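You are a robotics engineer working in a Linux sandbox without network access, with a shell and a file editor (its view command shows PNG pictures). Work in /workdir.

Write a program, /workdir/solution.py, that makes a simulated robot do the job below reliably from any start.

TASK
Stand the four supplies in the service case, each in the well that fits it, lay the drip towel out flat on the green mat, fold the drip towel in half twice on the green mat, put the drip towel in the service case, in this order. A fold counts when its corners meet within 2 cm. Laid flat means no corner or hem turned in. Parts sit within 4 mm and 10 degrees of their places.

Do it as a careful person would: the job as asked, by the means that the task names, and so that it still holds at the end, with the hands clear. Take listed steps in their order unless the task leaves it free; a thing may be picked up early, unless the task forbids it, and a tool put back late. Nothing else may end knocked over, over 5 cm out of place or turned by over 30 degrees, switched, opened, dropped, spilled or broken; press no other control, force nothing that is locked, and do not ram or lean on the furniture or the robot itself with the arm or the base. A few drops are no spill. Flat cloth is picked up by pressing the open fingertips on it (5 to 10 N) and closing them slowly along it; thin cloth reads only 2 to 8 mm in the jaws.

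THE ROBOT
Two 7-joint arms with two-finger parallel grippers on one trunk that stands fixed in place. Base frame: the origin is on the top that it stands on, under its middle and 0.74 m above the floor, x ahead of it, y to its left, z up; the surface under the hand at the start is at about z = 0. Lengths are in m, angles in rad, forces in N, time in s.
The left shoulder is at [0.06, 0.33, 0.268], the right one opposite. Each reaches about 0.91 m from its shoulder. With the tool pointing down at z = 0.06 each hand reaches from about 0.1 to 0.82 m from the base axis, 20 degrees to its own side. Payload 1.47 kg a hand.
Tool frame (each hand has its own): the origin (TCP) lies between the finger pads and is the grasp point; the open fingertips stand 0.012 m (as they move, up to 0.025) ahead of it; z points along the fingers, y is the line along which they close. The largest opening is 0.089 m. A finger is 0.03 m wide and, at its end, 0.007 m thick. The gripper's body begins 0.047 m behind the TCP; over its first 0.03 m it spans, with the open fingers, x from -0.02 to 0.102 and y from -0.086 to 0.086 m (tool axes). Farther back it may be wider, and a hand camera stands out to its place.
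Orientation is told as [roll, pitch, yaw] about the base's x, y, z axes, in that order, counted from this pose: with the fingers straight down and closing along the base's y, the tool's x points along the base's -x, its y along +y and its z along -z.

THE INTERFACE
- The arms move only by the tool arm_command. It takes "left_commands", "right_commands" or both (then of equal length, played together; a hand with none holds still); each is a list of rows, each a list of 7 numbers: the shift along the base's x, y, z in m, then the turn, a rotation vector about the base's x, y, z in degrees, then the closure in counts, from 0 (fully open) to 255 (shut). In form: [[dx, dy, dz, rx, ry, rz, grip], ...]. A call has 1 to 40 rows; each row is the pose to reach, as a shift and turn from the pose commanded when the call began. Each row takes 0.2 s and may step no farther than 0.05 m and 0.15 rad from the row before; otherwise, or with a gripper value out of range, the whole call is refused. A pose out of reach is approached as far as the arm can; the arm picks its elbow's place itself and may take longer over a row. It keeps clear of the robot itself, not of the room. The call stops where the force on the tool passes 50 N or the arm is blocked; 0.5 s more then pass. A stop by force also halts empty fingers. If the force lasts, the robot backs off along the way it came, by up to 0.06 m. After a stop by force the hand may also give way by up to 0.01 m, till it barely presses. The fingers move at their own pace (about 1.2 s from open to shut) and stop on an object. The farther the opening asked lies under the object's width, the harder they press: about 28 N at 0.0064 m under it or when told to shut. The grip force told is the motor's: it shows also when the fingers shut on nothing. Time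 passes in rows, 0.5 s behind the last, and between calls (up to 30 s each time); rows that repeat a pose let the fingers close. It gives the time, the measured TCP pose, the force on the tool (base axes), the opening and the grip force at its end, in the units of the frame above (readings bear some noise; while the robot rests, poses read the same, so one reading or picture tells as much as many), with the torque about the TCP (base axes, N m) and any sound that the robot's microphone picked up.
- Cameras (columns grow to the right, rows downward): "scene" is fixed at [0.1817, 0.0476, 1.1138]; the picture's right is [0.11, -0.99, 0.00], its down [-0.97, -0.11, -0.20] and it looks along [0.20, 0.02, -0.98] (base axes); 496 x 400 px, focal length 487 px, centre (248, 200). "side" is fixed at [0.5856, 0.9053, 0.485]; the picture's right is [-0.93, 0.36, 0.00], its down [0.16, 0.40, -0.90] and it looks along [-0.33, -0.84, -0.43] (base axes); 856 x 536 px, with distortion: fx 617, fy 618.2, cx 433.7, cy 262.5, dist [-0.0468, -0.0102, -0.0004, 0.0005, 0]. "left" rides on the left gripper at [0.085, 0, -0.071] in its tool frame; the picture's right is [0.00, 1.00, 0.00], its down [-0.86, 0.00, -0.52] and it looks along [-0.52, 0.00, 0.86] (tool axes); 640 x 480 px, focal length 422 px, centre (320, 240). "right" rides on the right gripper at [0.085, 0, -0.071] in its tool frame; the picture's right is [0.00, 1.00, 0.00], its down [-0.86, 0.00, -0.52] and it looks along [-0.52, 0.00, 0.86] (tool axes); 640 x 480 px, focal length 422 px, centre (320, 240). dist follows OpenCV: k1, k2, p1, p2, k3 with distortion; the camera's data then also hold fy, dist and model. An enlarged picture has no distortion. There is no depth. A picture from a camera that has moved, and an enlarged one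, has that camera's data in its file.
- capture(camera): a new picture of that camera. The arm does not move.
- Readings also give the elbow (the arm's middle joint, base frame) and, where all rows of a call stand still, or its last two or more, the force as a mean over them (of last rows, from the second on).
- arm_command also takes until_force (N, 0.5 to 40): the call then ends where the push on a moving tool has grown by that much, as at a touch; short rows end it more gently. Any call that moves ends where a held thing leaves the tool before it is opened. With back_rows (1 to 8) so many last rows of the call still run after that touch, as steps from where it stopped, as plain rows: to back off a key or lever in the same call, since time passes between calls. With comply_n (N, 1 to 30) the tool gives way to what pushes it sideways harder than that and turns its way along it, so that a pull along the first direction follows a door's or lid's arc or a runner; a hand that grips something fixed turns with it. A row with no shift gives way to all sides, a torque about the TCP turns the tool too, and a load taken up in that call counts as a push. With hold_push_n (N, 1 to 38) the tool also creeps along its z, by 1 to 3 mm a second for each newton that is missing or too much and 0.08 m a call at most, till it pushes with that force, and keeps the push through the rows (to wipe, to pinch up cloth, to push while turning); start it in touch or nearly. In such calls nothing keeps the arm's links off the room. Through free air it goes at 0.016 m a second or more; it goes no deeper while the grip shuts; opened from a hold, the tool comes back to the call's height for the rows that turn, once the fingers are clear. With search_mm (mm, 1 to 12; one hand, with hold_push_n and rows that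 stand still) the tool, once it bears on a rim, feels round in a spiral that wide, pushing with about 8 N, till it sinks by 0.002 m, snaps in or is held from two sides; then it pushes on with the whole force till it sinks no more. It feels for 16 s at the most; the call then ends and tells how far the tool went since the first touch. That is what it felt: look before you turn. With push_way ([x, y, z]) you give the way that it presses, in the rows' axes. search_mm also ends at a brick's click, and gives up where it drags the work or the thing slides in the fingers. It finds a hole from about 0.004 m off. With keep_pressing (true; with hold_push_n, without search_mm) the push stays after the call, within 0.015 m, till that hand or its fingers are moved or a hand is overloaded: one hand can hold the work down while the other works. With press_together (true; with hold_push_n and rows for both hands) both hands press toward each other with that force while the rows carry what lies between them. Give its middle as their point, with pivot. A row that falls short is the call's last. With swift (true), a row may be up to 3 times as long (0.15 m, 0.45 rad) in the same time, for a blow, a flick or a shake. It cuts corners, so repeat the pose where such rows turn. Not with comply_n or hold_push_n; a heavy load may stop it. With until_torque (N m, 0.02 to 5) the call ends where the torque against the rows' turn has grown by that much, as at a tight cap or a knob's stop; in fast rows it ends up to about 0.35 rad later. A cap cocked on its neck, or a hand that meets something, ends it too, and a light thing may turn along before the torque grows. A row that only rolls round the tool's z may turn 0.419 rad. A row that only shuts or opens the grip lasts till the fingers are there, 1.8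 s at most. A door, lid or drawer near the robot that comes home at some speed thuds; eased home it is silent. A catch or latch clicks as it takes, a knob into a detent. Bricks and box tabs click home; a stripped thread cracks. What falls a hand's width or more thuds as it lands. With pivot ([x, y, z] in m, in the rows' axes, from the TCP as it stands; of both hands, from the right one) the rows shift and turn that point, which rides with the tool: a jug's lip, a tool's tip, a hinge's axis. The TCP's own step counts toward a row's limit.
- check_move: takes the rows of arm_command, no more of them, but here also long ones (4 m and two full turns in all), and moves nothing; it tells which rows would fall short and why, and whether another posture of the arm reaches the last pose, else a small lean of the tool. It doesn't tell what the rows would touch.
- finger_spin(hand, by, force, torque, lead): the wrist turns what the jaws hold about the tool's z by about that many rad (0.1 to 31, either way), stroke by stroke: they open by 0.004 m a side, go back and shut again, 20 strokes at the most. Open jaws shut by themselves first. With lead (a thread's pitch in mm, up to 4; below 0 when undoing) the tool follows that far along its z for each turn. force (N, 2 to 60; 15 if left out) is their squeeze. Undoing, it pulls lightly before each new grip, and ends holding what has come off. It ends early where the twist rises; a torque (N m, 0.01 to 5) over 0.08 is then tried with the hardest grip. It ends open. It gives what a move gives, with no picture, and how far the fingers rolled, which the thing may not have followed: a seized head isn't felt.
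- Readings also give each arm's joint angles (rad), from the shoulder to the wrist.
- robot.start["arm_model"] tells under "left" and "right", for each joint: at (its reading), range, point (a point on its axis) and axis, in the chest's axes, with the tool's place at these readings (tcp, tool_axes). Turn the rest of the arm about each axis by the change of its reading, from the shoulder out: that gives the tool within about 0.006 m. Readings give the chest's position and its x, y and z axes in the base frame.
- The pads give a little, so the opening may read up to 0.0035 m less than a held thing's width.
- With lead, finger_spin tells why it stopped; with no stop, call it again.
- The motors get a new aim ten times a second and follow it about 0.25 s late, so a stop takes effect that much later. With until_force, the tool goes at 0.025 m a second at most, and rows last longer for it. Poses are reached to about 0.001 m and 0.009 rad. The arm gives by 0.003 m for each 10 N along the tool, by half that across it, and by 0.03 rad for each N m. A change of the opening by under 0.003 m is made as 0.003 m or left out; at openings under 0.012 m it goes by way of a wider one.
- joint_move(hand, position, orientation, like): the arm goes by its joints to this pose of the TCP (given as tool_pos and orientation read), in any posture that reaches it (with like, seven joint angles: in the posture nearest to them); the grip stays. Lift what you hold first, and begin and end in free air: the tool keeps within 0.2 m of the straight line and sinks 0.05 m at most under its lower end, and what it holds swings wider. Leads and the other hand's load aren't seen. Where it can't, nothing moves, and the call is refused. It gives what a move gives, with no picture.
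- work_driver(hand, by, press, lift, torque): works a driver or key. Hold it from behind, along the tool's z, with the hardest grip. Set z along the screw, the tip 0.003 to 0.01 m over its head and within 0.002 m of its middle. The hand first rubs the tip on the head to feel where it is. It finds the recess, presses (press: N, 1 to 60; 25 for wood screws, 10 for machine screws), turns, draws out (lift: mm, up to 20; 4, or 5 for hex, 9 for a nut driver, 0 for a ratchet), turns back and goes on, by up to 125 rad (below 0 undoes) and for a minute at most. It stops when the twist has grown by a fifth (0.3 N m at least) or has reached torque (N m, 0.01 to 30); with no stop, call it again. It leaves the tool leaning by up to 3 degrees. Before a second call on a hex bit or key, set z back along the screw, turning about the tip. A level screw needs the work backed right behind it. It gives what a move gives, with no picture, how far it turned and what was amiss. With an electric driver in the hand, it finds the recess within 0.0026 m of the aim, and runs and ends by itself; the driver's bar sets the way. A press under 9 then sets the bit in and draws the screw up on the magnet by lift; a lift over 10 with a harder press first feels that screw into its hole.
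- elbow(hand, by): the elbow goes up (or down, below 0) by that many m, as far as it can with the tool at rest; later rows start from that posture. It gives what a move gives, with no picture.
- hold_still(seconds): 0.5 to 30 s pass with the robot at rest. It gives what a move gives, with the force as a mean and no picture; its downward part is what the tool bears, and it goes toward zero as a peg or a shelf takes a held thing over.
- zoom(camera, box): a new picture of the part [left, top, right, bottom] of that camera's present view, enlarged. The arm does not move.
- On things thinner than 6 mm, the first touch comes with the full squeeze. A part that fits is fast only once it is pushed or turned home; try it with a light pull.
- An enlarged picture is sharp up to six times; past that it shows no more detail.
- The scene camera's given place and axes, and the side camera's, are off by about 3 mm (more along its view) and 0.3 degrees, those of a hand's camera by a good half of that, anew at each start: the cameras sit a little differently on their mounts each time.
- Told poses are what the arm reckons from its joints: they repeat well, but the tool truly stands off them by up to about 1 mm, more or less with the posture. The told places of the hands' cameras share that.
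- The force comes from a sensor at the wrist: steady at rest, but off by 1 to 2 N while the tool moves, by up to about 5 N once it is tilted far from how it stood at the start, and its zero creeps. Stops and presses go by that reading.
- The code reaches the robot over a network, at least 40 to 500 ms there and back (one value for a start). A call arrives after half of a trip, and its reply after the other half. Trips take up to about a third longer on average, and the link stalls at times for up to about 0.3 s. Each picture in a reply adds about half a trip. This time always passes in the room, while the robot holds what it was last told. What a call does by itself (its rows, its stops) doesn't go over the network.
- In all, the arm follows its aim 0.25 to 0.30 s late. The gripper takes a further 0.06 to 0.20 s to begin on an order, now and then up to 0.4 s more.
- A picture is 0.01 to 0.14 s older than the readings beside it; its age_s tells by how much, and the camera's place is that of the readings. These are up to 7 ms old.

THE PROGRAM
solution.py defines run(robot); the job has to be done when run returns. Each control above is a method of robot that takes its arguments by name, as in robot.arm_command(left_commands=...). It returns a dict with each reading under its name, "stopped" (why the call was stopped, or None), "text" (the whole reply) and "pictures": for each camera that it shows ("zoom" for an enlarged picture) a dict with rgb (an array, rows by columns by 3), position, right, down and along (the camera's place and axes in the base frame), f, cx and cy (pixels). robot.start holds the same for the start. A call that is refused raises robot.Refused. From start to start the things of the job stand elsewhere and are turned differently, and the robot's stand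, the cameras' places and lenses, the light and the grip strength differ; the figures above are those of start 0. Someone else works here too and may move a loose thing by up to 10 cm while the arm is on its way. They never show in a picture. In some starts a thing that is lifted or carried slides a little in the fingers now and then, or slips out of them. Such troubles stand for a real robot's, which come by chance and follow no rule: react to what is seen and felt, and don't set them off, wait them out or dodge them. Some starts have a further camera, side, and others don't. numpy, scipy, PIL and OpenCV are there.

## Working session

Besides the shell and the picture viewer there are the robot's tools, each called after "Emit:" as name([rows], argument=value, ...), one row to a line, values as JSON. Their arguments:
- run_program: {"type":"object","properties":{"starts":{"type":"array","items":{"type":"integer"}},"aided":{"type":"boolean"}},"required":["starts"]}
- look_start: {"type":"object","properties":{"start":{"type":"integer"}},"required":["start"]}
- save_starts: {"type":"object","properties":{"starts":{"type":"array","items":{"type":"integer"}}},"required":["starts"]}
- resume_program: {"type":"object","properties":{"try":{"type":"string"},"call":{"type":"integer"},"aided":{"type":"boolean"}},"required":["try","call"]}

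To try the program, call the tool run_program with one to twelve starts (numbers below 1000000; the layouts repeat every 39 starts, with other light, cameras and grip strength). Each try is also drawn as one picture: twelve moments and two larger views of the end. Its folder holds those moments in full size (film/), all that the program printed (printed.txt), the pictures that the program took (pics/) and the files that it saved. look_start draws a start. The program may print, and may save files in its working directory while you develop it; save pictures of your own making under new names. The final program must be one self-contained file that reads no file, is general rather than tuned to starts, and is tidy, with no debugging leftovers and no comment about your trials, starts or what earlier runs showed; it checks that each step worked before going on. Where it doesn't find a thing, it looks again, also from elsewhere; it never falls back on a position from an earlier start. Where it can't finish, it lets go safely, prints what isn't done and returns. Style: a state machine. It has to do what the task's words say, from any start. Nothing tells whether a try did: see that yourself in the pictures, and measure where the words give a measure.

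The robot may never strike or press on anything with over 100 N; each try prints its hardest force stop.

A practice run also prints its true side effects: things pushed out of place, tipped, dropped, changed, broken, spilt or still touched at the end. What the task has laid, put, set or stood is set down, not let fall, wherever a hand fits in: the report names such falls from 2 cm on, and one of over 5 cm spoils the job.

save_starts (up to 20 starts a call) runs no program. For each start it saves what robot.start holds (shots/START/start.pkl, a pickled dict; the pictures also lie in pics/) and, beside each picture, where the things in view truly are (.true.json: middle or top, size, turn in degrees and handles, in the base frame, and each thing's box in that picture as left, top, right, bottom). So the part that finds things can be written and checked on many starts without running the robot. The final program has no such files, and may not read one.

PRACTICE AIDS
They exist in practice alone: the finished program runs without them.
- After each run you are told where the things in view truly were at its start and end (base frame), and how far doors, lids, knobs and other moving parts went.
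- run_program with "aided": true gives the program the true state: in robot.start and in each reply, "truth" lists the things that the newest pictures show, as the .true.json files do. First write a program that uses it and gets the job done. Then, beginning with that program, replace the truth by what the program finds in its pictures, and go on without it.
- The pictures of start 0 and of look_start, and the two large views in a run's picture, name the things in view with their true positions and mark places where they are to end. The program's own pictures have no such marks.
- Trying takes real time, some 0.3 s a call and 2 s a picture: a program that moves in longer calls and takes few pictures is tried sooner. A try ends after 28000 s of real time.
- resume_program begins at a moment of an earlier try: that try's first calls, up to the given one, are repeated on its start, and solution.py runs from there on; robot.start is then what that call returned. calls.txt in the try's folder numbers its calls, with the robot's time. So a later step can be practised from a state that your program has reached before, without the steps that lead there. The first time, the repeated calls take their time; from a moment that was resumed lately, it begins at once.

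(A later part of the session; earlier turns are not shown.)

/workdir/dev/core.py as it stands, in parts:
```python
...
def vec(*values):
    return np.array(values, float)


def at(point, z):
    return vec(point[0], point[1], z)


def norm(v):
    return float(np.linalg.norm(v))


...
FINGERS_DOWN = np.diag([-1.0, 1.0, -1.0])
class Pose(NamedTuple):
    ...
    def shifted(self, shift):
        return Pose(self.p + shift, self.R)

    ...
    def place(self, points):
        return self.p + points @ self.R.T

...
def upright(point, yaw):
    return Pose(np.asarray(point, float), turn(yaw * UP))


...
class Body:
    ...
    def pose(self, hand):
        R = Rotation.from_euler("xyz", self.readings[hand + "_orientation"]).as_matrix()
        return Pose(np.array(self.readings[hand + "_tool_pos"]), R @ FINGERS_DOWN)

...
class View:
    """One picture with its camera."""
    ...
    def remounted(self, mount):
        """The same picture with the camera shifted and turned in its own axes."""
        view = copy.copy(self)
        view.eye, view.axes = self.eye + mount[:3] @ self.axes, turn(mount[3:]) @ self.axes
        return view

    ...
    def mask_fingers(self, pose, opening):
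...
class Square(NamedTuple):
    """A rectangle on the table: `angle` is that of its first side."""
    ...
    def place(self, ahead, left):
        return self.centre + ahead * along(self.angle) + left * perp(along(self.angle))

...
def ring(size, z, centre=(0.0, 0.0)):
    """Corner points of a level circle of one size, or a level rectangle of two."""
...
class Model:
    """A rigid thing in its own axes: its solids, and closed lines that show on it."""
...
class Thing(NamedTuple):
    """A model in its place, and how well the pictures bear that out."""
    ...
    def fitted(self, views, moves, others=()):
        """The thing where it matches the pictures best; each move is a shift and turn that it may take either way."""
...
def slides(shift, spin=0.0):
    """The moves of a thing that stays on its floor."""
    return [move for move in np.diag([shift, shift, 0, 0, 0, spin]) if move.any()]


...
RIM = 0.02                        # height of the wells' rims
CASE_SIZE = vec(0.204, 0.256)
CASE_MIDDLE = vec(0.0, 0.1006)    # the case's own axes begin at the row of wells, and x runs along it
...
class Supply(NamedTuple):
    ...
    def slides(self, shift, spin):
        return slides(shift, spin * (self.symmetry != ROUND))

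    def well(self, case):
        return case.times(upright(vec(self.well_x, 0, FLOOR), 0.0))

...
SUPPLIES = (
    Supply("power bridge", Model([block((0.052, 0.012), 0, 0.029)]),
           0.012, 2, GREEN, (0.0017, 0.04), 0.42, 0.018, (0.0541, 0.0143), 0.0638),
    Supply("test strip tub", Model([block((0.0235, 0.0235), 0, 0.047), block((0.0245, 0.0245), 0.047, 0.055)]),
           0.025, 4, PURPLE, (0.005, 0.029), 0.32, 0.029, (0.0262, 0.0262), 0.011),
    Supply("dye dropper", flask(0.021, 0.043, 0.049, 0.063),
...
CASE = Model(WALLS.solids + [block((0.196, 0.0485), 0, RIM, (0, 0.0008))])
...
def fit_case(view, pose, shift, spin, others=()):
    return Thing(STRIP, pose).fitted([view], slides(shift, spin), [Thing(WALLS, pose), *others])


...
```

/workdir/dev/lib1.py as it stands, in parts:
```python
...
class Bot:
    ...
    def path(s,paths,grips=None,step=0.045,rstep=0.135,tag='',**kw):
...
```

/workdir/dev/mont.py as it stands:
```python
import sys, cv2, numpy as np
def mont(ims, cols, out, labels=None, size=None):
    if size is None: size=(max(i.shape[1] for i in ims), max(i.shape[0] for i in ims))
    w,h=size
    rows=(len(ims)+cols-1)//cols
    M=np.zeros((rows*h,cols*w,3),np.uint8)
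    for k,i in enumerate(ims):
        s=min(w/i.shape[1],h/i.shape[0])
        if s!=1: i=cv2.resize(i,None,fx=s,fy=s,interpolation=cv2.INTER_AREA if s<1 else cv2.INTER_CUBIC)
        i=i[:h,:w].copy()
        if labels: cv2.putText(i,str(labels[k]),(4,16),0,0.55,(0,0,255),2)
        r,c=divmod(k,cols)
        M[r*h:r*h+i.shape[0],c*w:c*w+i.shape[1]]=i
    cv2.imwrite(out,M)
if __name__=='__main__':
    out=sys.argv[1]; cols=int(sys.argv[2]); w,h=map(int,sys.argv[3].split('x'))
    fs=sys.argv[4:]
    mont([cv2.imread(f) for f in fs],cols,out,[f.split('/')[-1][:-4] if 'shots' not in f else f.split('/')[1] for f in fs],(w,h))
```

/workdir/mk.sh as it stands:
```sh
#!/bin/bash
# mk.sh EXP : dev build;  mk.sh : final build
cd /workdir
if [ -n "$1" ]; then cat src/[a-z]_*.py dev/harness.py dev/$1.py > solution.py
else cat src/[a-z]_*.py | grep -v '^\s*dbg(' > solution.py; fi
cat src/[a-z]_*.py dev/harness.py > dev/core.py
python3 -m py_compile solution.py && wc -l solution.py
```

View /workdir/dev/m0.png

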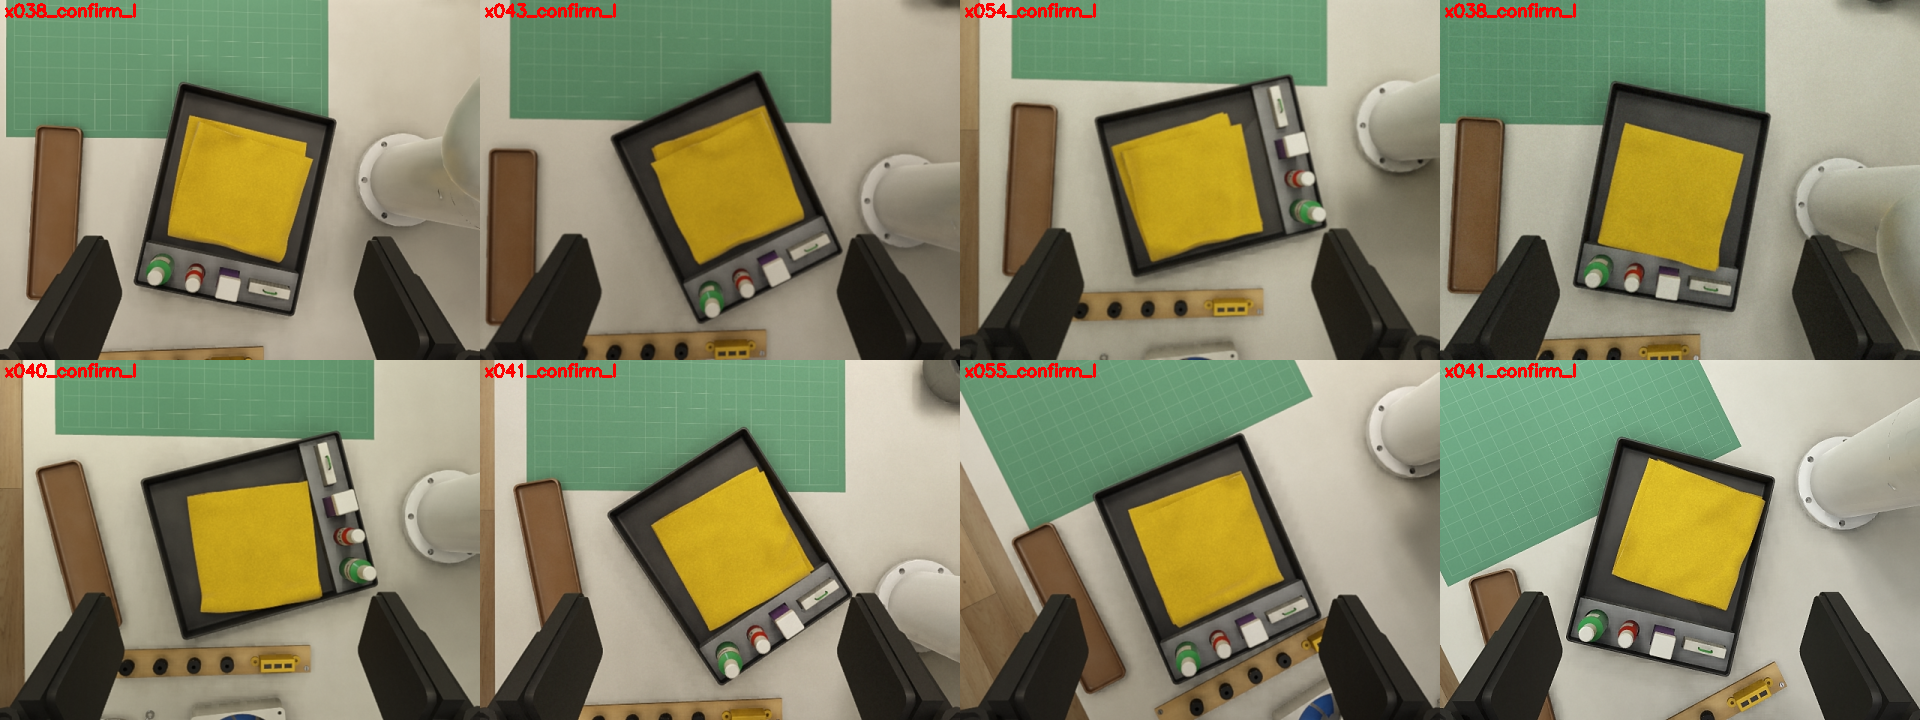

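```bash
cd /workdir; cat > dev/st.py <<'E'
import sys,glob,re,json,numpy as np
from scipy.spatial.transform import Rotation as R
def C(l): return np.array(json.loads(l[l.index('[['):]),float)
def hand(l):
    m=re.search(r'\| l \[([^\]]*)\] \[([^\]]*)\] F=\[([^\]]*)\] w=(\S+) g=(\S+)',l)
    return np.array(m[1].split(),float),np.array(m[2].split(),float),float(m[4]),float(m[5])
def frame(l,c):
    p,o,_,_=hand(l); y=R.from_euler('xyz',o).as_matrix()[:2,1]; y/=np.hypot(*y); d=c.mean(0)-p[:2]*1000
    y*=np.sign(y@d); x=np.array([-y[1],y[0]]); x*=np.sign(x@d); return np.array([y,x]).T
Q=lambda c:max(np.hypot(*(a-b)) for a in c for b in c)
for RUN in sys.argv[1].split(','):
  for d in sorted(glob.glob(f'/workdir/runs/{RUN}_start*/')):
    try: L=open(d+'log.txt').read().split('\n')
    except: continue
    for i,l in enumerate(L):
        if not l.startswith('act stow'): continue
        try:
            b=[x for x in L[:i] if x.startswith('towel ') and '[[' in x][-1]
            j=next(k for k in range(i,len(L)) if L[k].startswith(('stowed','SETBACK','END')))
            seg=[x for x in L[i:j] if 'arm_c' in x and '| l' in x]
            sc=next(k for k,x in enumerate(seg) if 'hold_push' in x)
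            head=f"{RUN} {d.split('start')[-1][:-1]:>7} op{hand(seg[sc-1])[2]*1e3:.0f} w"+'/'.join('%.0f'%(hand(x)[2]*1e4) for x in seg[sc:sc+3])+' g%2.0f'%hand(seg[sc+1])[3]
            if not L[j].startswith('stowed') or '[[' not in L[j]: print(head,L[j][:60]); continue
            c0,c1=C(b),C(L[j]); F0,F1=frame(seg[sc],c0),frame(seg[sc+2],c1)
            u0,u1=c0@F0,c1@F1
            z=np.array(json.loads(re.search(r' z (\[[^\]]*\])',L[j])[1]))+np.array(json.loads(re.search(r' z (\[[^\]]*\])',b)[1]))
            k=min(range(4),key=lambda k:u0[k,0]+u0[(k+1)%4,0]); outer=sorted([k,(k+1)%4],key=lambda k:z[k]); inner=[(k+2)%4,(k+3)%4]
            f=lambda u:' '.join('%+3.0f,%+3.0f'%tuple(u[k]-u[inner].mean(0)) for k in outer)
            turn=np.degrees(np.arctan2(np.cross(F0[:,0],F1[:,0]),F0[:,0]@F1[:,0]))
            ry=R.from_euler('xyz',hand(seg[sc+2])[1]).as_matrix()[:2,2]
            print(head,f"Q{Q(c0):2.0f}->{Q(c1):2.0f} bot,top {f(u0)} -> {f(u1)} turn{turn:4.0f} open@{'L' if np.linalg.det(F0)<0 else 'R'} lead{-ry@F1[:,0]:.2f}",b.split()[3])
        except Exception as e: print(d,'?',repr(e)[:80])
E
python3 dev/st.py 030,031,032,033,034,035,036,037,038,039,040,041,042 2>&1 | grep -v Deprec
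```

```text
  turn=np.degrees(np.arctan2(np.cross(F0[:,0],F1[:,0]),F0[:,0]@F1[:,0]))
/workdir/runs/030_start19/ ? IndexError('list index out of range')
/workdir/runs/031_start19/ ? IndexError('list index out of range')
/workdir/runs/032_start19/ ? IndexError('list index out of range')
/workdir/runs/033_start19/ ? IndexError('list index out of range')
/workdir/runs/034_start19/ ? IndexError('list index out of range')
/workdir/runs/035_start19/ ? IndexError('list index out of range')
/workdir/runs/036_start19/ ? IndexError('list index out of range')
/workdir/runs/037_start19/ ? IndexError('list index out of range')
038  123852 op35 w49/43/43 g13 Q 7-> 6 bot,top  -7, -1  -4, -0 ->  -6, -2  -1, -0 turn-148 open@L lead0.14 0.015
038  154567 op35 w42/27 g28 SETBACK the fingers did not catch all layers cleanly
038  272218 op35 w53/47/47 g13 Q10->10 bot,top  -8, +1  -4, +1 ->  -8, -1  -4, +1 turn -40 open@L lead-0.29 0.014
038  607411 op36 w44/44/40 g28 Q11->64 bot,top  -6, -4  -5, +7 -> -12, -1 -61, +7 turn -10 open@L lead-0.22 0.017
038  637059 op35 w38/38/38 g28 Q10-> 9 bot,top  -9, +3  -4, +5 ->  -8, -1  +0, -0 turn -18 open@L lead-0.40 0.017
038  731309 op36 w41/36/36 g28 Q15->14 bot,top  -9, +9  -3, -1 -> -10, +7  -3, -3 turn -93 open@R lead0.00 0.022
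038   84551 op35 w50/43/43 g28 Q12-> 9 bot,top  -9, +5  -6, +2 ->  -7, +4  -3, +0 turn -95 open@R lead0.00 0.018
041  251166 op35 w53/28 g28 SETBACK the fingers did not catch all layers cleanly
041  333845 op36 w44/44/44 g28 Q11-> 8 bot,top  -5, +5  -6, +5 ->  -5, +3  -0, +3 turn -84 open@L lead0.00 0.019
041  401247 op35 w61/25 g27 SETBACK the fingers did not catch all layers cleanly
041  401247 op30 w58/25 g28 SETBACK the fingers did not catch all layers cleanly
041  401247 op39 w68/40/40 g28 Q15->12 bot,top -12, +8 -12, +4 -> -10, +5  -6, -0 turn -86 open@L lead0.00 0.018
041  463557 op35 w36/25 g28 SETBACK the fingers did not catch all layers cleanly
/workdir/runs/041_start463557/ ? IndexError('list index out of range')
041  525917 op35 w43/43/43 g28 Q15->11 bot,top -11, +8  -4, +3 ->  -8, +6  -2, -1 turn -96 open@L lead0.00 0.014
041  529139 op36 w45/39/39 g23 Q14->10 bot,top  -8, +6  -5, +1 ->  -7, +0  +2, -4 turn -72 open@L lead-0.29 0.022
041  531812 op35 w61/45/45 g 4 Q15->35 bot,top -14, +3  -5, +2 -> -11, +1 -28,+20 turn -88 open@R lead0.06 0.018
041  745776 op35 w43/43/43 g28 Q16->11 bot,top -12, +9  -9, +2 ->  -8, +5  -7, -1 turn -56 open@L lead-0.16 0.018
041  920957 op36 w68/42/42 g28 Q13-> 7 bot,top  -8, +1 -11, +6 ->  -6, -3  -5, +2 turn -84 open@L lead0.04 0.019
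042  150072 op40 w70/48/48 g19 Q10-> 4 bot,top  -9, +1  -1, +3 ->  -4, +1  +0, +1 turn -73 open@L lead0.02 0.014
042  181302 op40 w42/42/34 g28 Q11->15 bot,top  -6, +2  -9, +6 ->  -5, +1 -14, +1 turn -96 open@R lead-0.34 0.017
042  324273 op40 w36/36/36 g 5 Q 8->22 bot,top  -8, +0  -7, +3 ->  -2, +0 -19, +9 turn -72 open@R lead-0.38 0.018
042  351946 op40 w68/47/47 g28 Q10->11 bot,top -10, -1  -5, +4 ->  -8, -1  -9, +5 turn -55 open@L lead-0.44 0.016
042   70974 op40 w40/40/40 g 5 Q15->23 bot,top  -7, -1 -10, +8 ->  -2, -2 -19,+13 turn -99 open@L lead-0.18 0.021
042  793640 op40 w36/36/32 g28 Q13->28 bot,top -11, +6  -6, +7 ->  -2, +3 -20,+16 turn -75 open@L lead0.00 0.017
042  856153 op40 w72/40/40 g28 Q19->10 bot,top -17, +6  -8, +6 ->  -9, +1  -0, +2 turn -96 open@L lead-0.34 0.027
/workdir/runs/042_start856153/ ? IndexError('list index out of range')
042  903810 op40 w43/41/41 g28 Q13->12 bot,top  -9, +7  -6, +7 ->  -9, +6 -11, +3 turn -40 open@L lead-0.28 0.022
```

```bash
cd /workdir; grep -n -E '^case|STATE STOW|SETBACK|_l$|SUPPLIES' runs/042_start735965/log.txt | cut -c1-170 | sed -n 1,80p | awk 'NR<6 || NR>26' | head -40; for s in 70974 217321 324273 390472 903810; do echo == $s; grep -E 'well look|close look|lowered|searched|SUPPLIES|SETBACK the [a-z]* [a-z]* (did|is)' runs/042_start$s/log.txt | cut -c1-150 | grep -B3 -A2 -E 'searched|no longer' | head -14; done
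```

```text
9:  #5 x002_cal_l
16:  #10 x004_cal_l
20:  #13 x005_cal_l
38:  #24 x008_survey_l
39:case <[0.226 0.358 0.   ] y-2.01 s0.60>
226:  #89 x020_stand_l
241:  #100 x021_survey_l
242:case <[0.226 0.358 0.   ] y-2.01 s0.45>
246:  #103 x022_survey_l
247:case <[0.227 0.358 0.   ] y-2.01 s0.38>
251:  #106 x023_survey_l
252:case <[0.226 0.358 0.   ] y-2.01 s0.47>
253:SUPPLIES bridge 0.7/4/0 tub 0.5/4/0 dropper 0.8/4/0 bottle 0.9/4/0 case [0.317, 0.314] -115.0
260:  #110 x024_watch_l
289:  #126 x026_watch_l
329:  #149 x028_watch_l
366:  #170 x030_watch_l
404:  #192 x032_watch_l
434:  #208 x034_fold_l
476:  #230 x039_fold_l
483:STATE STOW
487:  #234 x041_stow_l
488:case <[0.221 0.36  0.   ] y-2.01 s0.43>
492:  #237 x042_stow_l
493:case <[0.227 0.358 0.   ] y-2.01 s0.31>
497:  #240 x043_stow_l
498:case <[0.227 0.358 0.   ] y-2.01 s0.43>
502:  #243 x044_stow_l
503:case <[0.227 0.358 0.   ] y-2.01 s0.39>
507:  #246 x045_stow_l
508:case <[0.225 0.358 0.   ] y-2.02 s0.39>
509:SETBACK the service case is not in view
516:  #250 x046_fold_l
522:STATE STOW
526:  #254 x048_stow_l
527:case <[0.221 0.36  0.   ] y-2.01 s0.43>
531:  #257 x049_stow_l
532:case <[0.227 0.358 0.   ] y-2.01 s0.32>
536:  #260 x050_stow_l
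537:case <[0.226 0.357 0.   ] y-2.01 s0.42>
== 70974
well look power bridge <[0.307 0.452 0.   ] y2.92 s0.69>
close look power bridge <[0.514 0.344 0.004] y-0.75 s0.54>
lowered 0.0154
searched [-0.001 -0.    -0.   ]
SUPPLIES bridge 0.6/4/0 tub 274.1/4/0 dropper 186.1/4/0 bottle 145.9/4/0 case [0.285, 0.353] 168.0
well look test strip tub <[0.306 0.452 0.   ] y2.92 s0.75>
--
well look inhibitor bottle <[0.307 0.452 0.   ] y2.92 s0.55>
close look inhibitor bottle <[0.518 0.399 0.004] y1.05 s0.60>
lowered 0.0137
searched [ 0. -0. -0.]
SUPPLIES bridge 0.7/4/0 tub 1.2/4/0 dropper 1.6/4/0 bottle 0.8/4/0 case [0.286, 0.355] 167.0
SUPPLIES bridge 0.7/4/0 tub 1.2/4/0 dropper 1.6/4/0 bottle 0.8/4/0 case [0.286, 0.355] 167.0
== 217321
well look power bridge <[0.239 0.159 0.   ] y-0.73 s0.75>
close look power bridge <[0.519 0.232 0.004] y2.48 s0.61>
lowered 0.0159
searched [-0.003  0.002 -0.   ]
SUPPLIES bridge 1.0/4/0 tub 279.0/4/0 dropper 341.2/4/0 bottle 344.5/4/0 case [0.303, 0.233] -42.0
well look test strip tub <[0.237 0.159 0.   ] y-0.73 s0.76>
== 324273
well look power bridge <[0.259 0.413 0.   ] y-2.70 s0.65>
close look power bridge <[0.573 0.346 0.004] y-0.72 s0.64>
lowered 0.0161
searched [ 0. -0. -0.]
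SUPPLIES bridge 0.7/4/0 tub 344.3/4/0 dropper 289.9/4/0 bottle 252.4/4/0 case [0.302, 0.322] -155.0
well look test strip tub <[0.259 0.414 0.   ] y-2.70 s0.70>
== 390472
well look power bridge <[0.286 0.428 0.   ] y-2.65 s0.67>
close look power bridge <[0.546 0.31  0.004] y2.52 s0.60>
lowered 0.0157
searched [-0.002 -0.002 -0.001]
SUPPLIES bridge 1.8/4/0 tub 324.6/4/0 dropper 229.0/4/0 bottle 216.5/4/0 case [0.329, 0.337] -152.0
well look test strip tub <[0.282 0.426 0.   ] y-2.65 s0.76>
--
well look inhibitor bottle <[0.282 0.426 0.   ] y-2.65 s0.68>
close look inhibitor bottle <[0.542 0.366 0.004] y-0.52 s0.51>
lowered 0.0088
searched [ 0.    -0.001  0.008]
SETBACK the inhibitor bottle did not go into its well
SUPPLIES bridge 1.0/4/0 tub 1.1/4/0 dropper 0.2/4/0 bottle 144.0/4/0 case [0.329, 0.336] -152.0
== 903810
well look power bridge <[0.373 0.392 0.   ] y2.44 s0.74>
close look power bridge <[0.538 0.314 0.004] y-0.88 s0.67>
lowered 0.0162
searched [ 0.    -0.001  0.   ]
SUPPLIES bridge 1.1/4/0 tub 216.1/4/0 dropper 168.0/4/0 bottle 121.8/4/0 case [0.309, 0.316] 140.0
well look test strip tub <[0.374 0.393 0.   ] y2.43 s0.62>
--
SUPPLIES bridge 1.1/4/0 tub 1.2/4/0 dropper 168.0/4/0 bottle 121.8/4/0 case [0.309, 0.316] 140.0
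well look dye dropper <[0.374 0.392 0.   ] y2.44 s0.73>
close look dye dropper <[0.574 0.436 0.004] y-1.57 s0.23>
SETBACK the dye dropper is no longer there
SUPPLIES bridge 1.1/4/0 tub 1.2/4/0 dropper 168.0/4/0 bottle 121.8/4/0 case [0.309, 0.316] 140.0
well look inhibitor bottle <[0.374 0.392 0.   ] y2.44 s0.74>
--
```

```bash
cd /workdir; d=runs/042_start735965; python3 dev/mont.py dev/m0.png 3 640x480 $d/x008_survey_l.png $d/x021_survey_l.png $d/x04[1-4]_stow_l.png; cat src/e_models.py; grep -h '^case' runs/04[12]_start*/log.txt | sed 's/.* s//; s/>//' | sort | uniq -c | awk '{printf "%s:%s ",$2,$1}'
```

```text
# ---------------------------------------------------------------- fitting rigid things to pictures

def ring(size, z, centre=(0.0, 0.0)):
    """Corner points of a level circle of one size, or a level rectangle of two."""
    if np.isscalar(size):
        flat = size / 2 * np.array([along(angle) for angle in np.arange(32) * np.pi / 16])
    else:
        flat = Square(vec(0, 0), 0.0, np.array(size)).corners()
    return np.column_stack([flat + centre, np.full(len(flat), z)])


def dots(starts, ends):
    """Points about 2 mm apart on the segments, with their directions and their segments' numbers."""
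    counts = np.ceil(np.linalg.norm(ends - starts, axis=1) / 0.0028).astype(int)
    owners = np.repeat(np.arange(len(starts)), counts)
    shares = np.concatenate([(np.arange(count) + 0.5) / count for count in counts])
    return starts[owners] + shares[:, None] * (ends - starts)[owners], (ends - starts)[owners], owners


class Solid:
    """The convex body that some rings of points span."""

    def __init__(self, *rings):
        hull = ConvexHull(np.vstack(rings))
        self.normals, self.offsets = hull.equations[:, :3], hull.equations[:, 3]
        edges = np.array([(face, other, *np.delete(hull.simplices[face], k))
                          for face, others in enumerate(hull.neighbors) for k, other in enumerate(others)
                          if face < other and self.normals[face] @ self.normals[other] < 0.9999])
        self.spots, self.ways, owners = dots(hull.points[edges[:, 2]], hull.points[edges[:, 3]])
        self.faces = edges[owners, :2]
        self.sharp = self.normals[self.faces].prod(1).sum(1) < 0.9

    def heights(self, points):
        return points @ self.normals.T + self.offsets

    def edges(self, eye):
        first, second = (self.heights(eye) > 0)[self.faces].T
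        shown = (first != second) | (first & second & self.sharp)
        return self.spots[shown], self.ways[shown]

    def hides(self, eye, points, margin):
        start, end = self.heights(points) - margin, self.heights(eye) - margin
        crossing = start / (start - end + 1e-12)
        return np.where(end < start, crossing, 0).max(1).clip(0) < np.where(end > start, crossing, 1).min(1)


class Model:
    """A rigid thing in its own axes: its solids, and closed lines that show on it."""

    def __init__(self, solids, lines=()):
        self.solids = solids
        self.marks = [dots(line, np.roll(line, 1, 0))[:2] for line in lines]

    def edges(self, eye):
        spots, ways = map(np.vstack, zip(*[solid.edges(eye) for solid in self.solids], *self.marks))
        shown = ~self.hides(eye, spots, -0.0002)
        return spots[shown], ways[shown]

    def hides(self, eye, points, margin):
        return np.any([np.zeros(len(points))] + [solid.hides(eye, points, margin) for solid in self.solids], 0)

    def distance(self, points):
        return min(solid.heights(points).max(1).min() for solid in self.solids)


class Thing(NamedTuple):
    """A model in its place, and how well the pictures bear that out."""
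    model: Model
    pose: Pose
    score: float = 0.0

    def distance(self, points):
        return self.model.distance(self.pose.local(points))

    def balls(self, radius):
        spots = np.vstack([solid.spots[::12] for solid in self.model.solids])
        return np.column_stack([self.pose.place(spots), np.full(len(spots), radius)])

    def hides(self, eye, points, margin):
        return self.model.hides(self.pose.local(eye), self.pose.local(points), margin)

    def sight(self, view, others):
        """The points of its edges that the view should show, and twice the angle of the slope there."""
        spots, ways = self.model.edges(self.pose.local(view.eye))
        spots, ways = self.pose.place(spots), ways @ self.pose.R.T
        shown = view.sees(spots[None])[0]
        for other in others:
            shown &= ~other.hides(view.eye, spots, 0.001)
        run = view.project(spots + 0.01 * ways) - view.project(spots)
        return spots[shown], 2 * np.arctan2(run[shown, 0], -run[shown, 1])

    def match(self, sights, trials, sigma):
        """For each trial shift and turn, the mean strength of the pictures' edges under its own."""
        total, count, turns = 0.0, 8, turn(trials[:, 3:]).transpose(0, 2, 1)
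        for view, spots, angles in sights:
            slopes = view.sample(view.edge_map(sigma), self.pose.p + trials[:, None, :3] + (spots - self.pose.p) @ turns)
            strength = np.sqrt(np.clip(slopes[..., 0] * np.cos(angles) + slopes[..., 1] * np.sin(angles), 0, None))
            total, count = total + (strength / (strength + 7)).sum(1), count + len(spots)
        return total / count + np.zeros(len(trials))

    def fitted(self, views, moves, others=()):
        """The thing where it matches the pictures best; each move is a shift and turn that it may take either way."""
        sights = [(view, *self.sight(view, others)) for view in views]
        sights = [sight for sight in sights if len(sight[1])]
        random, moves = np.random.default_rng(0), np.array(moves)
        trials = np.vstack([np.zeros(len(moves)), random.uniform(-1, 1, (300 * len(moves), len(moves)))])
        for step in range(14):
            scores = self.match(sights, trials @ moves, 1.8 if step < 3 else 0.9) - 0.01 * (trials ** 2).sum(1)
            best = trials[np.argsort(-scores)[:12]]
            a, b, c = best[random.integers(12, size=(3, 70))]
            trials = np.vstack([best, a + 0.7 * (b - c) + random.normal(0, 0.15 * 0.75 ** step, a.shape)])
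        move = best[0] @ moves
        return Thing(self.model, Pose(self.pose.p + move[:3], turn(move[3:]) @ self.pose.R), scores.max())


def slides(shift, spin=0.0):
    """The moves of a thing that stays on its floor."""
    return [move for move in np.diag([shift, shift, 0, 0, 0, spin]) if move.any()]


def best_of(things):
    return max(things, key=lambda thing: thing.score, default=Thing(None, None))


# ---------------------------------------------------------------- calibrating the hand cameras

FINGER_OUTLINE = np.array([(14.8, 51.7, -1), (14.8, 51.7, 11), (14.8, 44.3, 11), (-14.8, 44.3, 11), (-14.8, 44.3, -20)])
OPEN_FINGERS = Model([], [np.vstack([FINGER_OUTLINE, FINGER_OUTLINE[-2:0:-1]]) * (1, side, 1) / 1000 for side in (1, -1)])
FINGER_MARKS = np.array([(0, 0.046, 0.005), (0, -0.046, 0.005)])


def finger_pixels(view):
    """Where the picture of a hand camera shows the marks on the open fingers."""
    bare, axes = copy.copy(view), view.hand.R.T
    bare.clear = np.ones_like(view.clear)
    moves = [np.r_[0.007 * axis, 0, 0, 0] for axis in axes] + [np.r_[0, 0, 0, 0.012 * axes[2]]]
    return view.project(Thing(OPEN_FINGERS, view.hand).fitted([bare], moves).pose.place(FINGER_MARKS))


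def mat_edge_pixels(view, mat):
    """Pixels at which the green of the mat gives way to the bare table."""
    corners, steps, pixels = mat.corners(), np.linspace(-0.012, 0.012, 49), []
    for a, b in zip(corners, np.roll(corners, 1, 0)):
        stations = a + np.linspace(0.05, 0.95, 40)[:, None] * (b - a)
        outward = unit((a + b) / 2 - mat.centre)
        points = np.dstack([stations[:, None] + steps[:, None] * outward, np.zeros((40, 49))])
        red = view.sample(np.float32(view.rgb[..., 0]), points)
        inside, outside = np.median(red[:, :10], axis=1), np.median(red[:, -10:], axis=1)
        good = view.sees(points).all(1) & (outside > inside + 25)
        good &= view.sample(green(view.rgb), points[:, :10]).mean(1) > 0.7
        good &= view.sample(1 - hue_mask(view.rgb, (0, 180), 70, 0), points[:, -10:]).min(1) > 0.9
        for line, profile, low, high in zip(points[good], red[good], inside[good], outside[good]):
            k = np.argmax(profile > (low + high) / 2)
            share = ((low + high) / 2 - profile[k - 1]) / (profile[k] - profile[k - 1] + 1e-6)
            pixels.append(view.project(line[k - 1] + share * (line[k] - line[k - 1])))
    return np.reshape(pixels, (-1, 2))


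def calibrate(looks, mat):
    """The hand cameras' mounting errors and the mat, from each hand's looks at its edges and at the fingers."""
    edges = [(k, view, mat_edge_pixels(view, mat)) for k, hand in enumerate(HANDS) for view in looks[hand]]
    fingers = [(k, view, finger_pixels(view)) for k, hand in enumerate(HANDS) for view in looks[hand]]

    def misfit(x):
        square, mounts = Square(x[:2], x[2], x[3:5]), x[5:].reshape(2, 6)
        gaps = [square.beyond(view.remounted(mounts[k]).on_plane(pixels, 0.0)) / 0.003 for k, view, pixels in edges]
        gaps += [(view.remounted(mounts[k]).project(view.hand.place(FINGER_MARKS)) - pixels).ravel() / 0.5
                 for k, view, pixels in fingers]
        return np.concatenate(gaps + [x[5:] / 0.003])

    x = least_squares(misfit, np.r_[mat.centre, mat.angle, mat.size, np.zeros(12)], loss="soft_l1", x_scale=0.001).x
    dbg('calib', x, [len(e[2]) for e in edges], np.round(misfit(x)[-36:-12], 1))
    return dict(zip(HANDS, x[5:].reshape(2, 6))), Square(x[:2], x[2], x[3:5])
0.31:1 0.32:2 0.37:1 0.38:1 0.39:5 0.42:1 0.43:5 0.45:1 0.47:2 0.48:1 0.49:3 0.51:1 0.52:3 0.53:3 0.54:2 0.55:5 0.56:3 0.57:2 0.58:4 0.59:2 0.60:5 0.61:2 0.62:8 0.63:4 0.64:8 0.65:5 0.66:6 0.67:9 0.68:9 0.69:9 0.70:5 0.71:15 0.72:7 0.73:8 0.74:6 0.75:8 0.76:9 0.77:2 0.78:2 0.79:2 0.80:2 0.81:1 
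```

View /workdir/dev/m0.png

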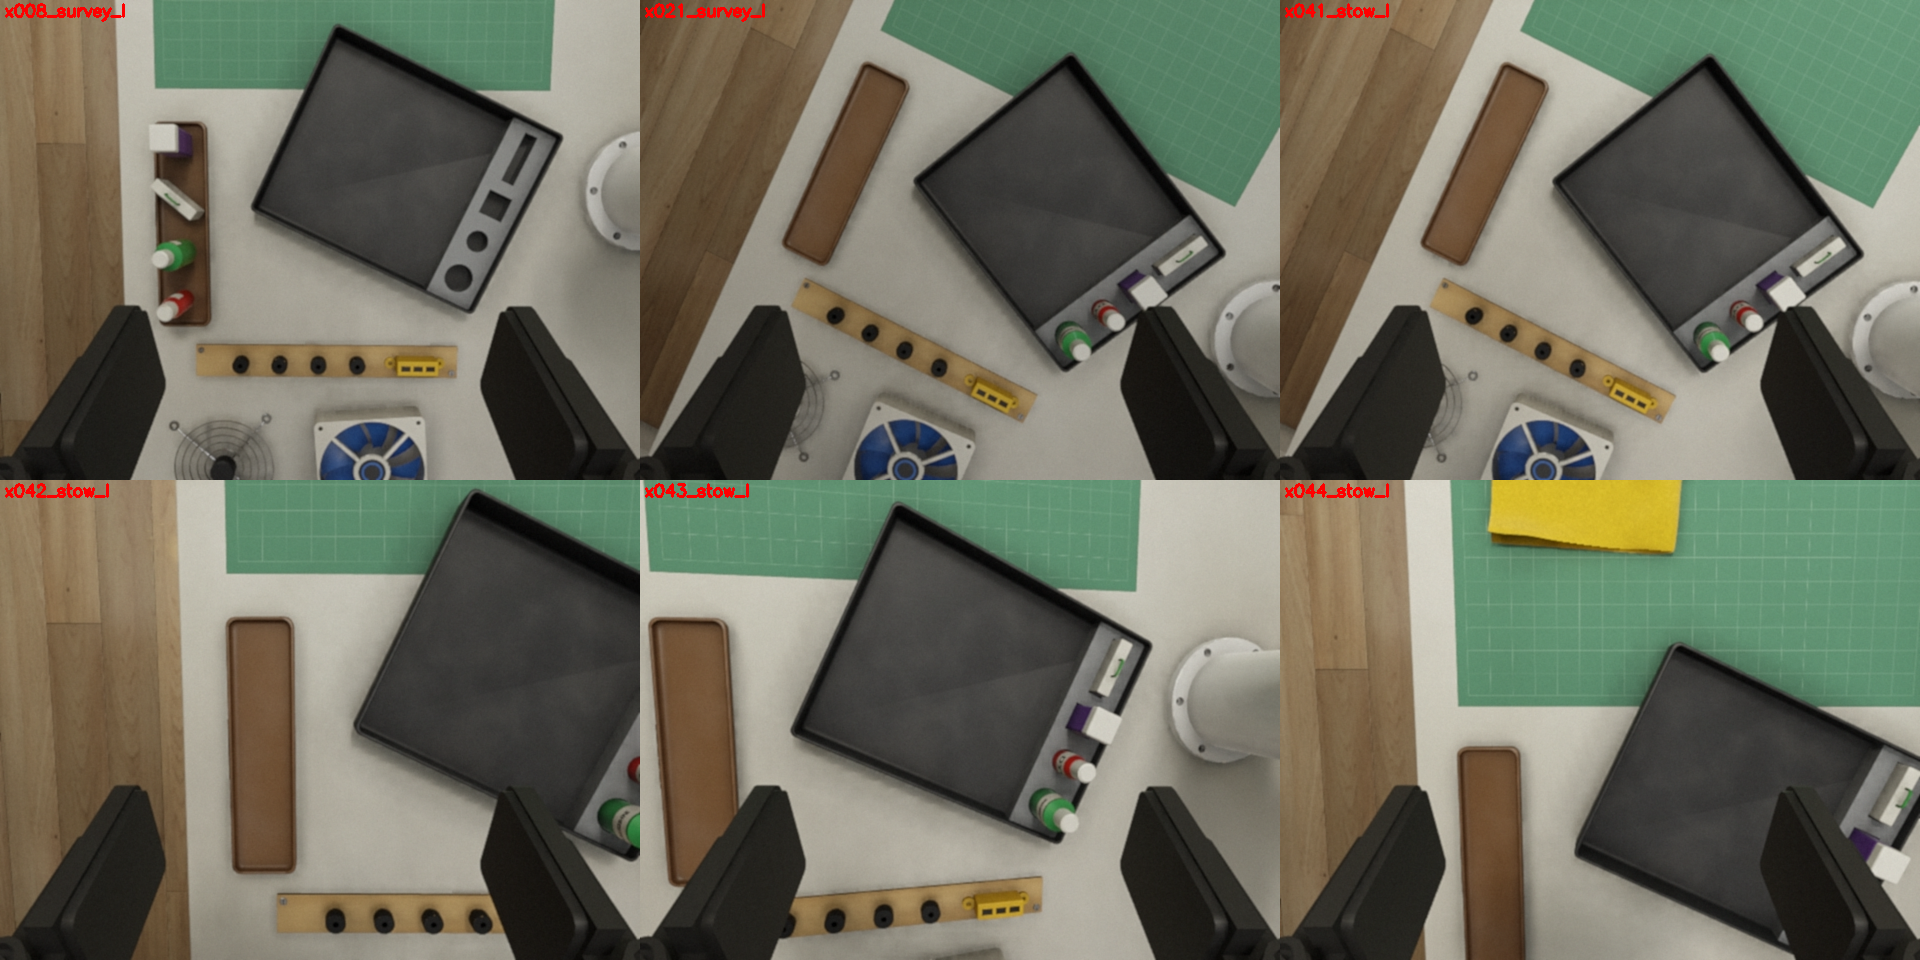

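```bash
cd /workdir; cp -r src dev/src_bak_ctx12; cat > dev/cs.py <<'E'
import sys,glob,re,json,random
sys.path.insert(0,'/workdir/dev')
from core import *
def load(f,mounts):
    d=json.load(open(f[:-4]+'.json')); d['rgb']=cv2.imread(f)[...,::-1]; v=View(d).remounted(mounts[0]); r=d['read']
    v.mask_fingers(Pose(np.array(r['left_tool_pos']),Rotation.from_euler('xyz',r['left_orientation']).as_matrix()@FINGERS_DOWN),r['left_width']); return v,d['truth']
WHOLE=Model(CASE.solids,[ring(s.well_size,RIM,(s.well_x,0)) for s in SUPPLIES])
for d in sorted(glob.glob('/workdir/runs/04[12]_start*/')):
    x=np.array(re.search(r'calib \[([^\]]*)\]',open(d+'log.txt').read())[1].split(),float); out=[]
    fs=sorted(glob.glob(d+'*survey_l.png')); fs=[fs[0],fs[-1]]+sorted(glob.glob(d+'*stow_l.png'))[:4:2]+sorted(glob.glob(d+'*confirm_l.png'))[:1]
    for f in fs:
        v,T=load(f,x[5:].reshape(2,6)); T={t['name']:t for t in T}; c=T.get('service case')
        if not c or 'centre' not in c: continue
        sq=Square(np.array(c['centre'][:2]),np.radians(c['yaw']),CASE_SIZE); C=upright(at(sq.place(*-CASE_MIDDLE),0),sq.angle)
        oth=[Thing(s.model,s.well(C)) for s in SUPPLIES] if f!=fs[0] else []
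        a=Thing(WHOLE,C).fitted([v],slides(0.004,0.03),oth); b=fit_case(v,C,0.004,0.03,oth)
        flip=upright(at(sq.place(*CASE_MIDDLE),0),sq.angle+np.pi)
        w=[Thing(WHOLE,P).fitted([v],slides(0.004,0.03),oth).score for P in (flip,C.shifted(C.R@vec(0.03,0,0)),C.shifted(C.R@vec(0,0.03,0)),C.shifted(C.R@vec(0.02,0.02,0)))]
        out.append('%.0f(%.0f) e%.1f wr %.0f/%.0f'%(100*a.score,100*b.score,1000*norm(a.pose.p-C.p),100*w[0],100*max(w[1:])))
    print(d[-7:-1],' | '.join(out),flush=True)
E
./mk.sh exp22; python3 dev/cs.py
```

```text
2176 solution.py
251166 
333845 
392713 
401247 
463557 
525917 
529139 
531812 
745776 
777552 
920957 
973978 
150072 
169979 
181302 
217321 
324273 
351946 
390472 
t70974 
735965 
793640 
856153 
903810 
```

```bash
cd /workdir; python3 - <<'E'
import json,glob
f=sorted(glob.glob('/workdir/runs/042_start735965/*survey_l.json'))[0]
d=json.load(open(f)); print([ (t['name'],list(t)) for t in d['truth']][:8])
E
grep -n "'centre' not in" dev/cs.py
```

```text
[('service case', ['name', 'centre', 'size', 'yaw', 'tilt', 'foot_top_z']), ('inhibitor bottle', ['name', 'centre', 'size', 'yaw', 'tilt', 'foot_top_z']), ('dye dropper', ['name', 'centre', 'size', 'yaw', 'tilt', 'foot_top_z']), ('test strip tub', ['name', 'centre', 'size', 'yaw', 'tilt', 'foot_top_z']), ('power bridge', ['name', 'centre', 'size', 'yaw', 'tilt', 'foot_top_z']), ('drip towel', ['name', 'centre', 'corners', 'top_z', 'own_corners', 'lies_open']), ('green mat', ['name', 'top', 'size', 'yaw']), ('service case', ['name', 'top', 'size', 'yaw'])]
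13:        if not c or 'centre' not in c: continue
```

```bash
cd /workdir; sed -i "s/T={t\['name'\]:t for t in T}/T={t['name']:t for t in T[::-1]}/" dev/cs.py; python3 dev/cs.py
```

```text
251166 66(76) e1.0 wr 40/32 | 62(67) e0.9 wr 40/33 | 64(69) e1.0 wr 41/35
333845 67(74) e0.6 wr 43/33 | 61(63) e0.8 wr 41/32 | 61(63) e1.0 wr 40/31 | 59(64) e0.2 wr 42/32
392713 68(76) e0.5 wr 44/34 | 63(67) e1.4 wr 42/34
401247 73(79) e1.1 wr 47/37 | 69(70) e0.4 wr 46/38 | 69(71) e0.2 wr 46/40 | 69(71) e0.2 wr 47/40 | 68(70) e0.3 wr 46/39
463557 65(73) e0.6 wr 41/31 | 63(68) e1.7 wr 42/35 | 65(69) e1.5 wr 43/34
525917 66(75) e0.7 wr 49/30 | 62(66) e1.1 wr 49/31 | 59(64) e1.1 wr 46/29 | 60(67) e1.2 wr 50/33
529139 69(80) e0.3 wr 48/33 | 63(69) e0.3 wr 45/32 | 64(70) e0.3 wr 46/33 | 63(69) e0.4 wr 47/34
531812 63(72) e2.4 wr 39/33 | 61(67) e2.9 wr 41/35 | 61(67) e3.1 wr 40/31 | 59(67) e2.5 wr 40/36
745776 62(73) e1.0 wr 42/29 | 59(66) e0.8 wr 41/29 | 58(66) e0.8 wr 40/29 | 58(65) e0.9 wr 40/36
777552 58(62) e2.1 wr 39/32 | 56(53) e1.8 wr 39/33
920957 66(72) e1.0 wr 42/31 | 63(64) e1.3 wr 43/33 | 60(62) e1.1 wr 40/32 | 60(62) e0.7 wr 41/34
973978 68(77) e0.7 wr 50/30 | 65(70) e1.8 wr 46/33
150072 61(66) e0.6 wr 43/28 | 58(53) e0.5 wr 43/28 | 60(56) e0.8 wr 45/29 | 59(55) e0.6 wr 45/29
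169979 65(78) e1.4 wr 42/30 | 61(69) e1.3 wr 40/30
181302 65(68) e1.1 wr 43/30 | 60(52) e0.8 wr 43/30 | 63(55) e0.5 wr 44/31 | 62(55) e0.4 wr 44/34
217321 62(69) e1.8 wr 40/28 | 60(58) e2.0 wr 44/30
324273 57(62) e0.7 wr 38/24 | 52(48) e1.0 wr 36/24 | 55(48) e0.8 wr 39/26 | 52(47) e1.2 wr 40/27
351946 63(68) e0.7 wr 42/29 | 56(50) e1.0 wr 39/27 | 58(52) e0.4 wr 41/29 | 61(62) e0.6 wr 43/34
390472 64(68) e1.2 wr 42/29 | 61(53) e0.8 wr 41/30
t70974 68(77) e0.8 wr 42/37 | 64(71) e0.3 wr 43/37 | 63(70) e0.7 wr 40/38 | 63(73) e0.7 wr 45/38
735965 59(60) e1.3 wr 40/26 | 55(43) e0.9 wr 41/27 | 55(43) e0.6 wr 39/27 | 54(43) e0.9 wr 40/26
793640 60(64) e2.8 wr 44/28 | 56(53) e2.0 wr 42/27 | 57(54) e3.1 wr 43/29 | 54(43) e2.3 wr 43/30
856153 65(74) e1.5 wr 43/29 | 60(66) e0.9 wr 40/30 | 62(68) e1.6 wr 41/31 | 57(57) e1.2 wr 43/30
903810 69(81) e0.7 wr 45/32 | 66(74) e0.8 wr 43/34 | 65(71) e0.7 wr 42/37 | 64(73) e0.9 wr 43/35
```

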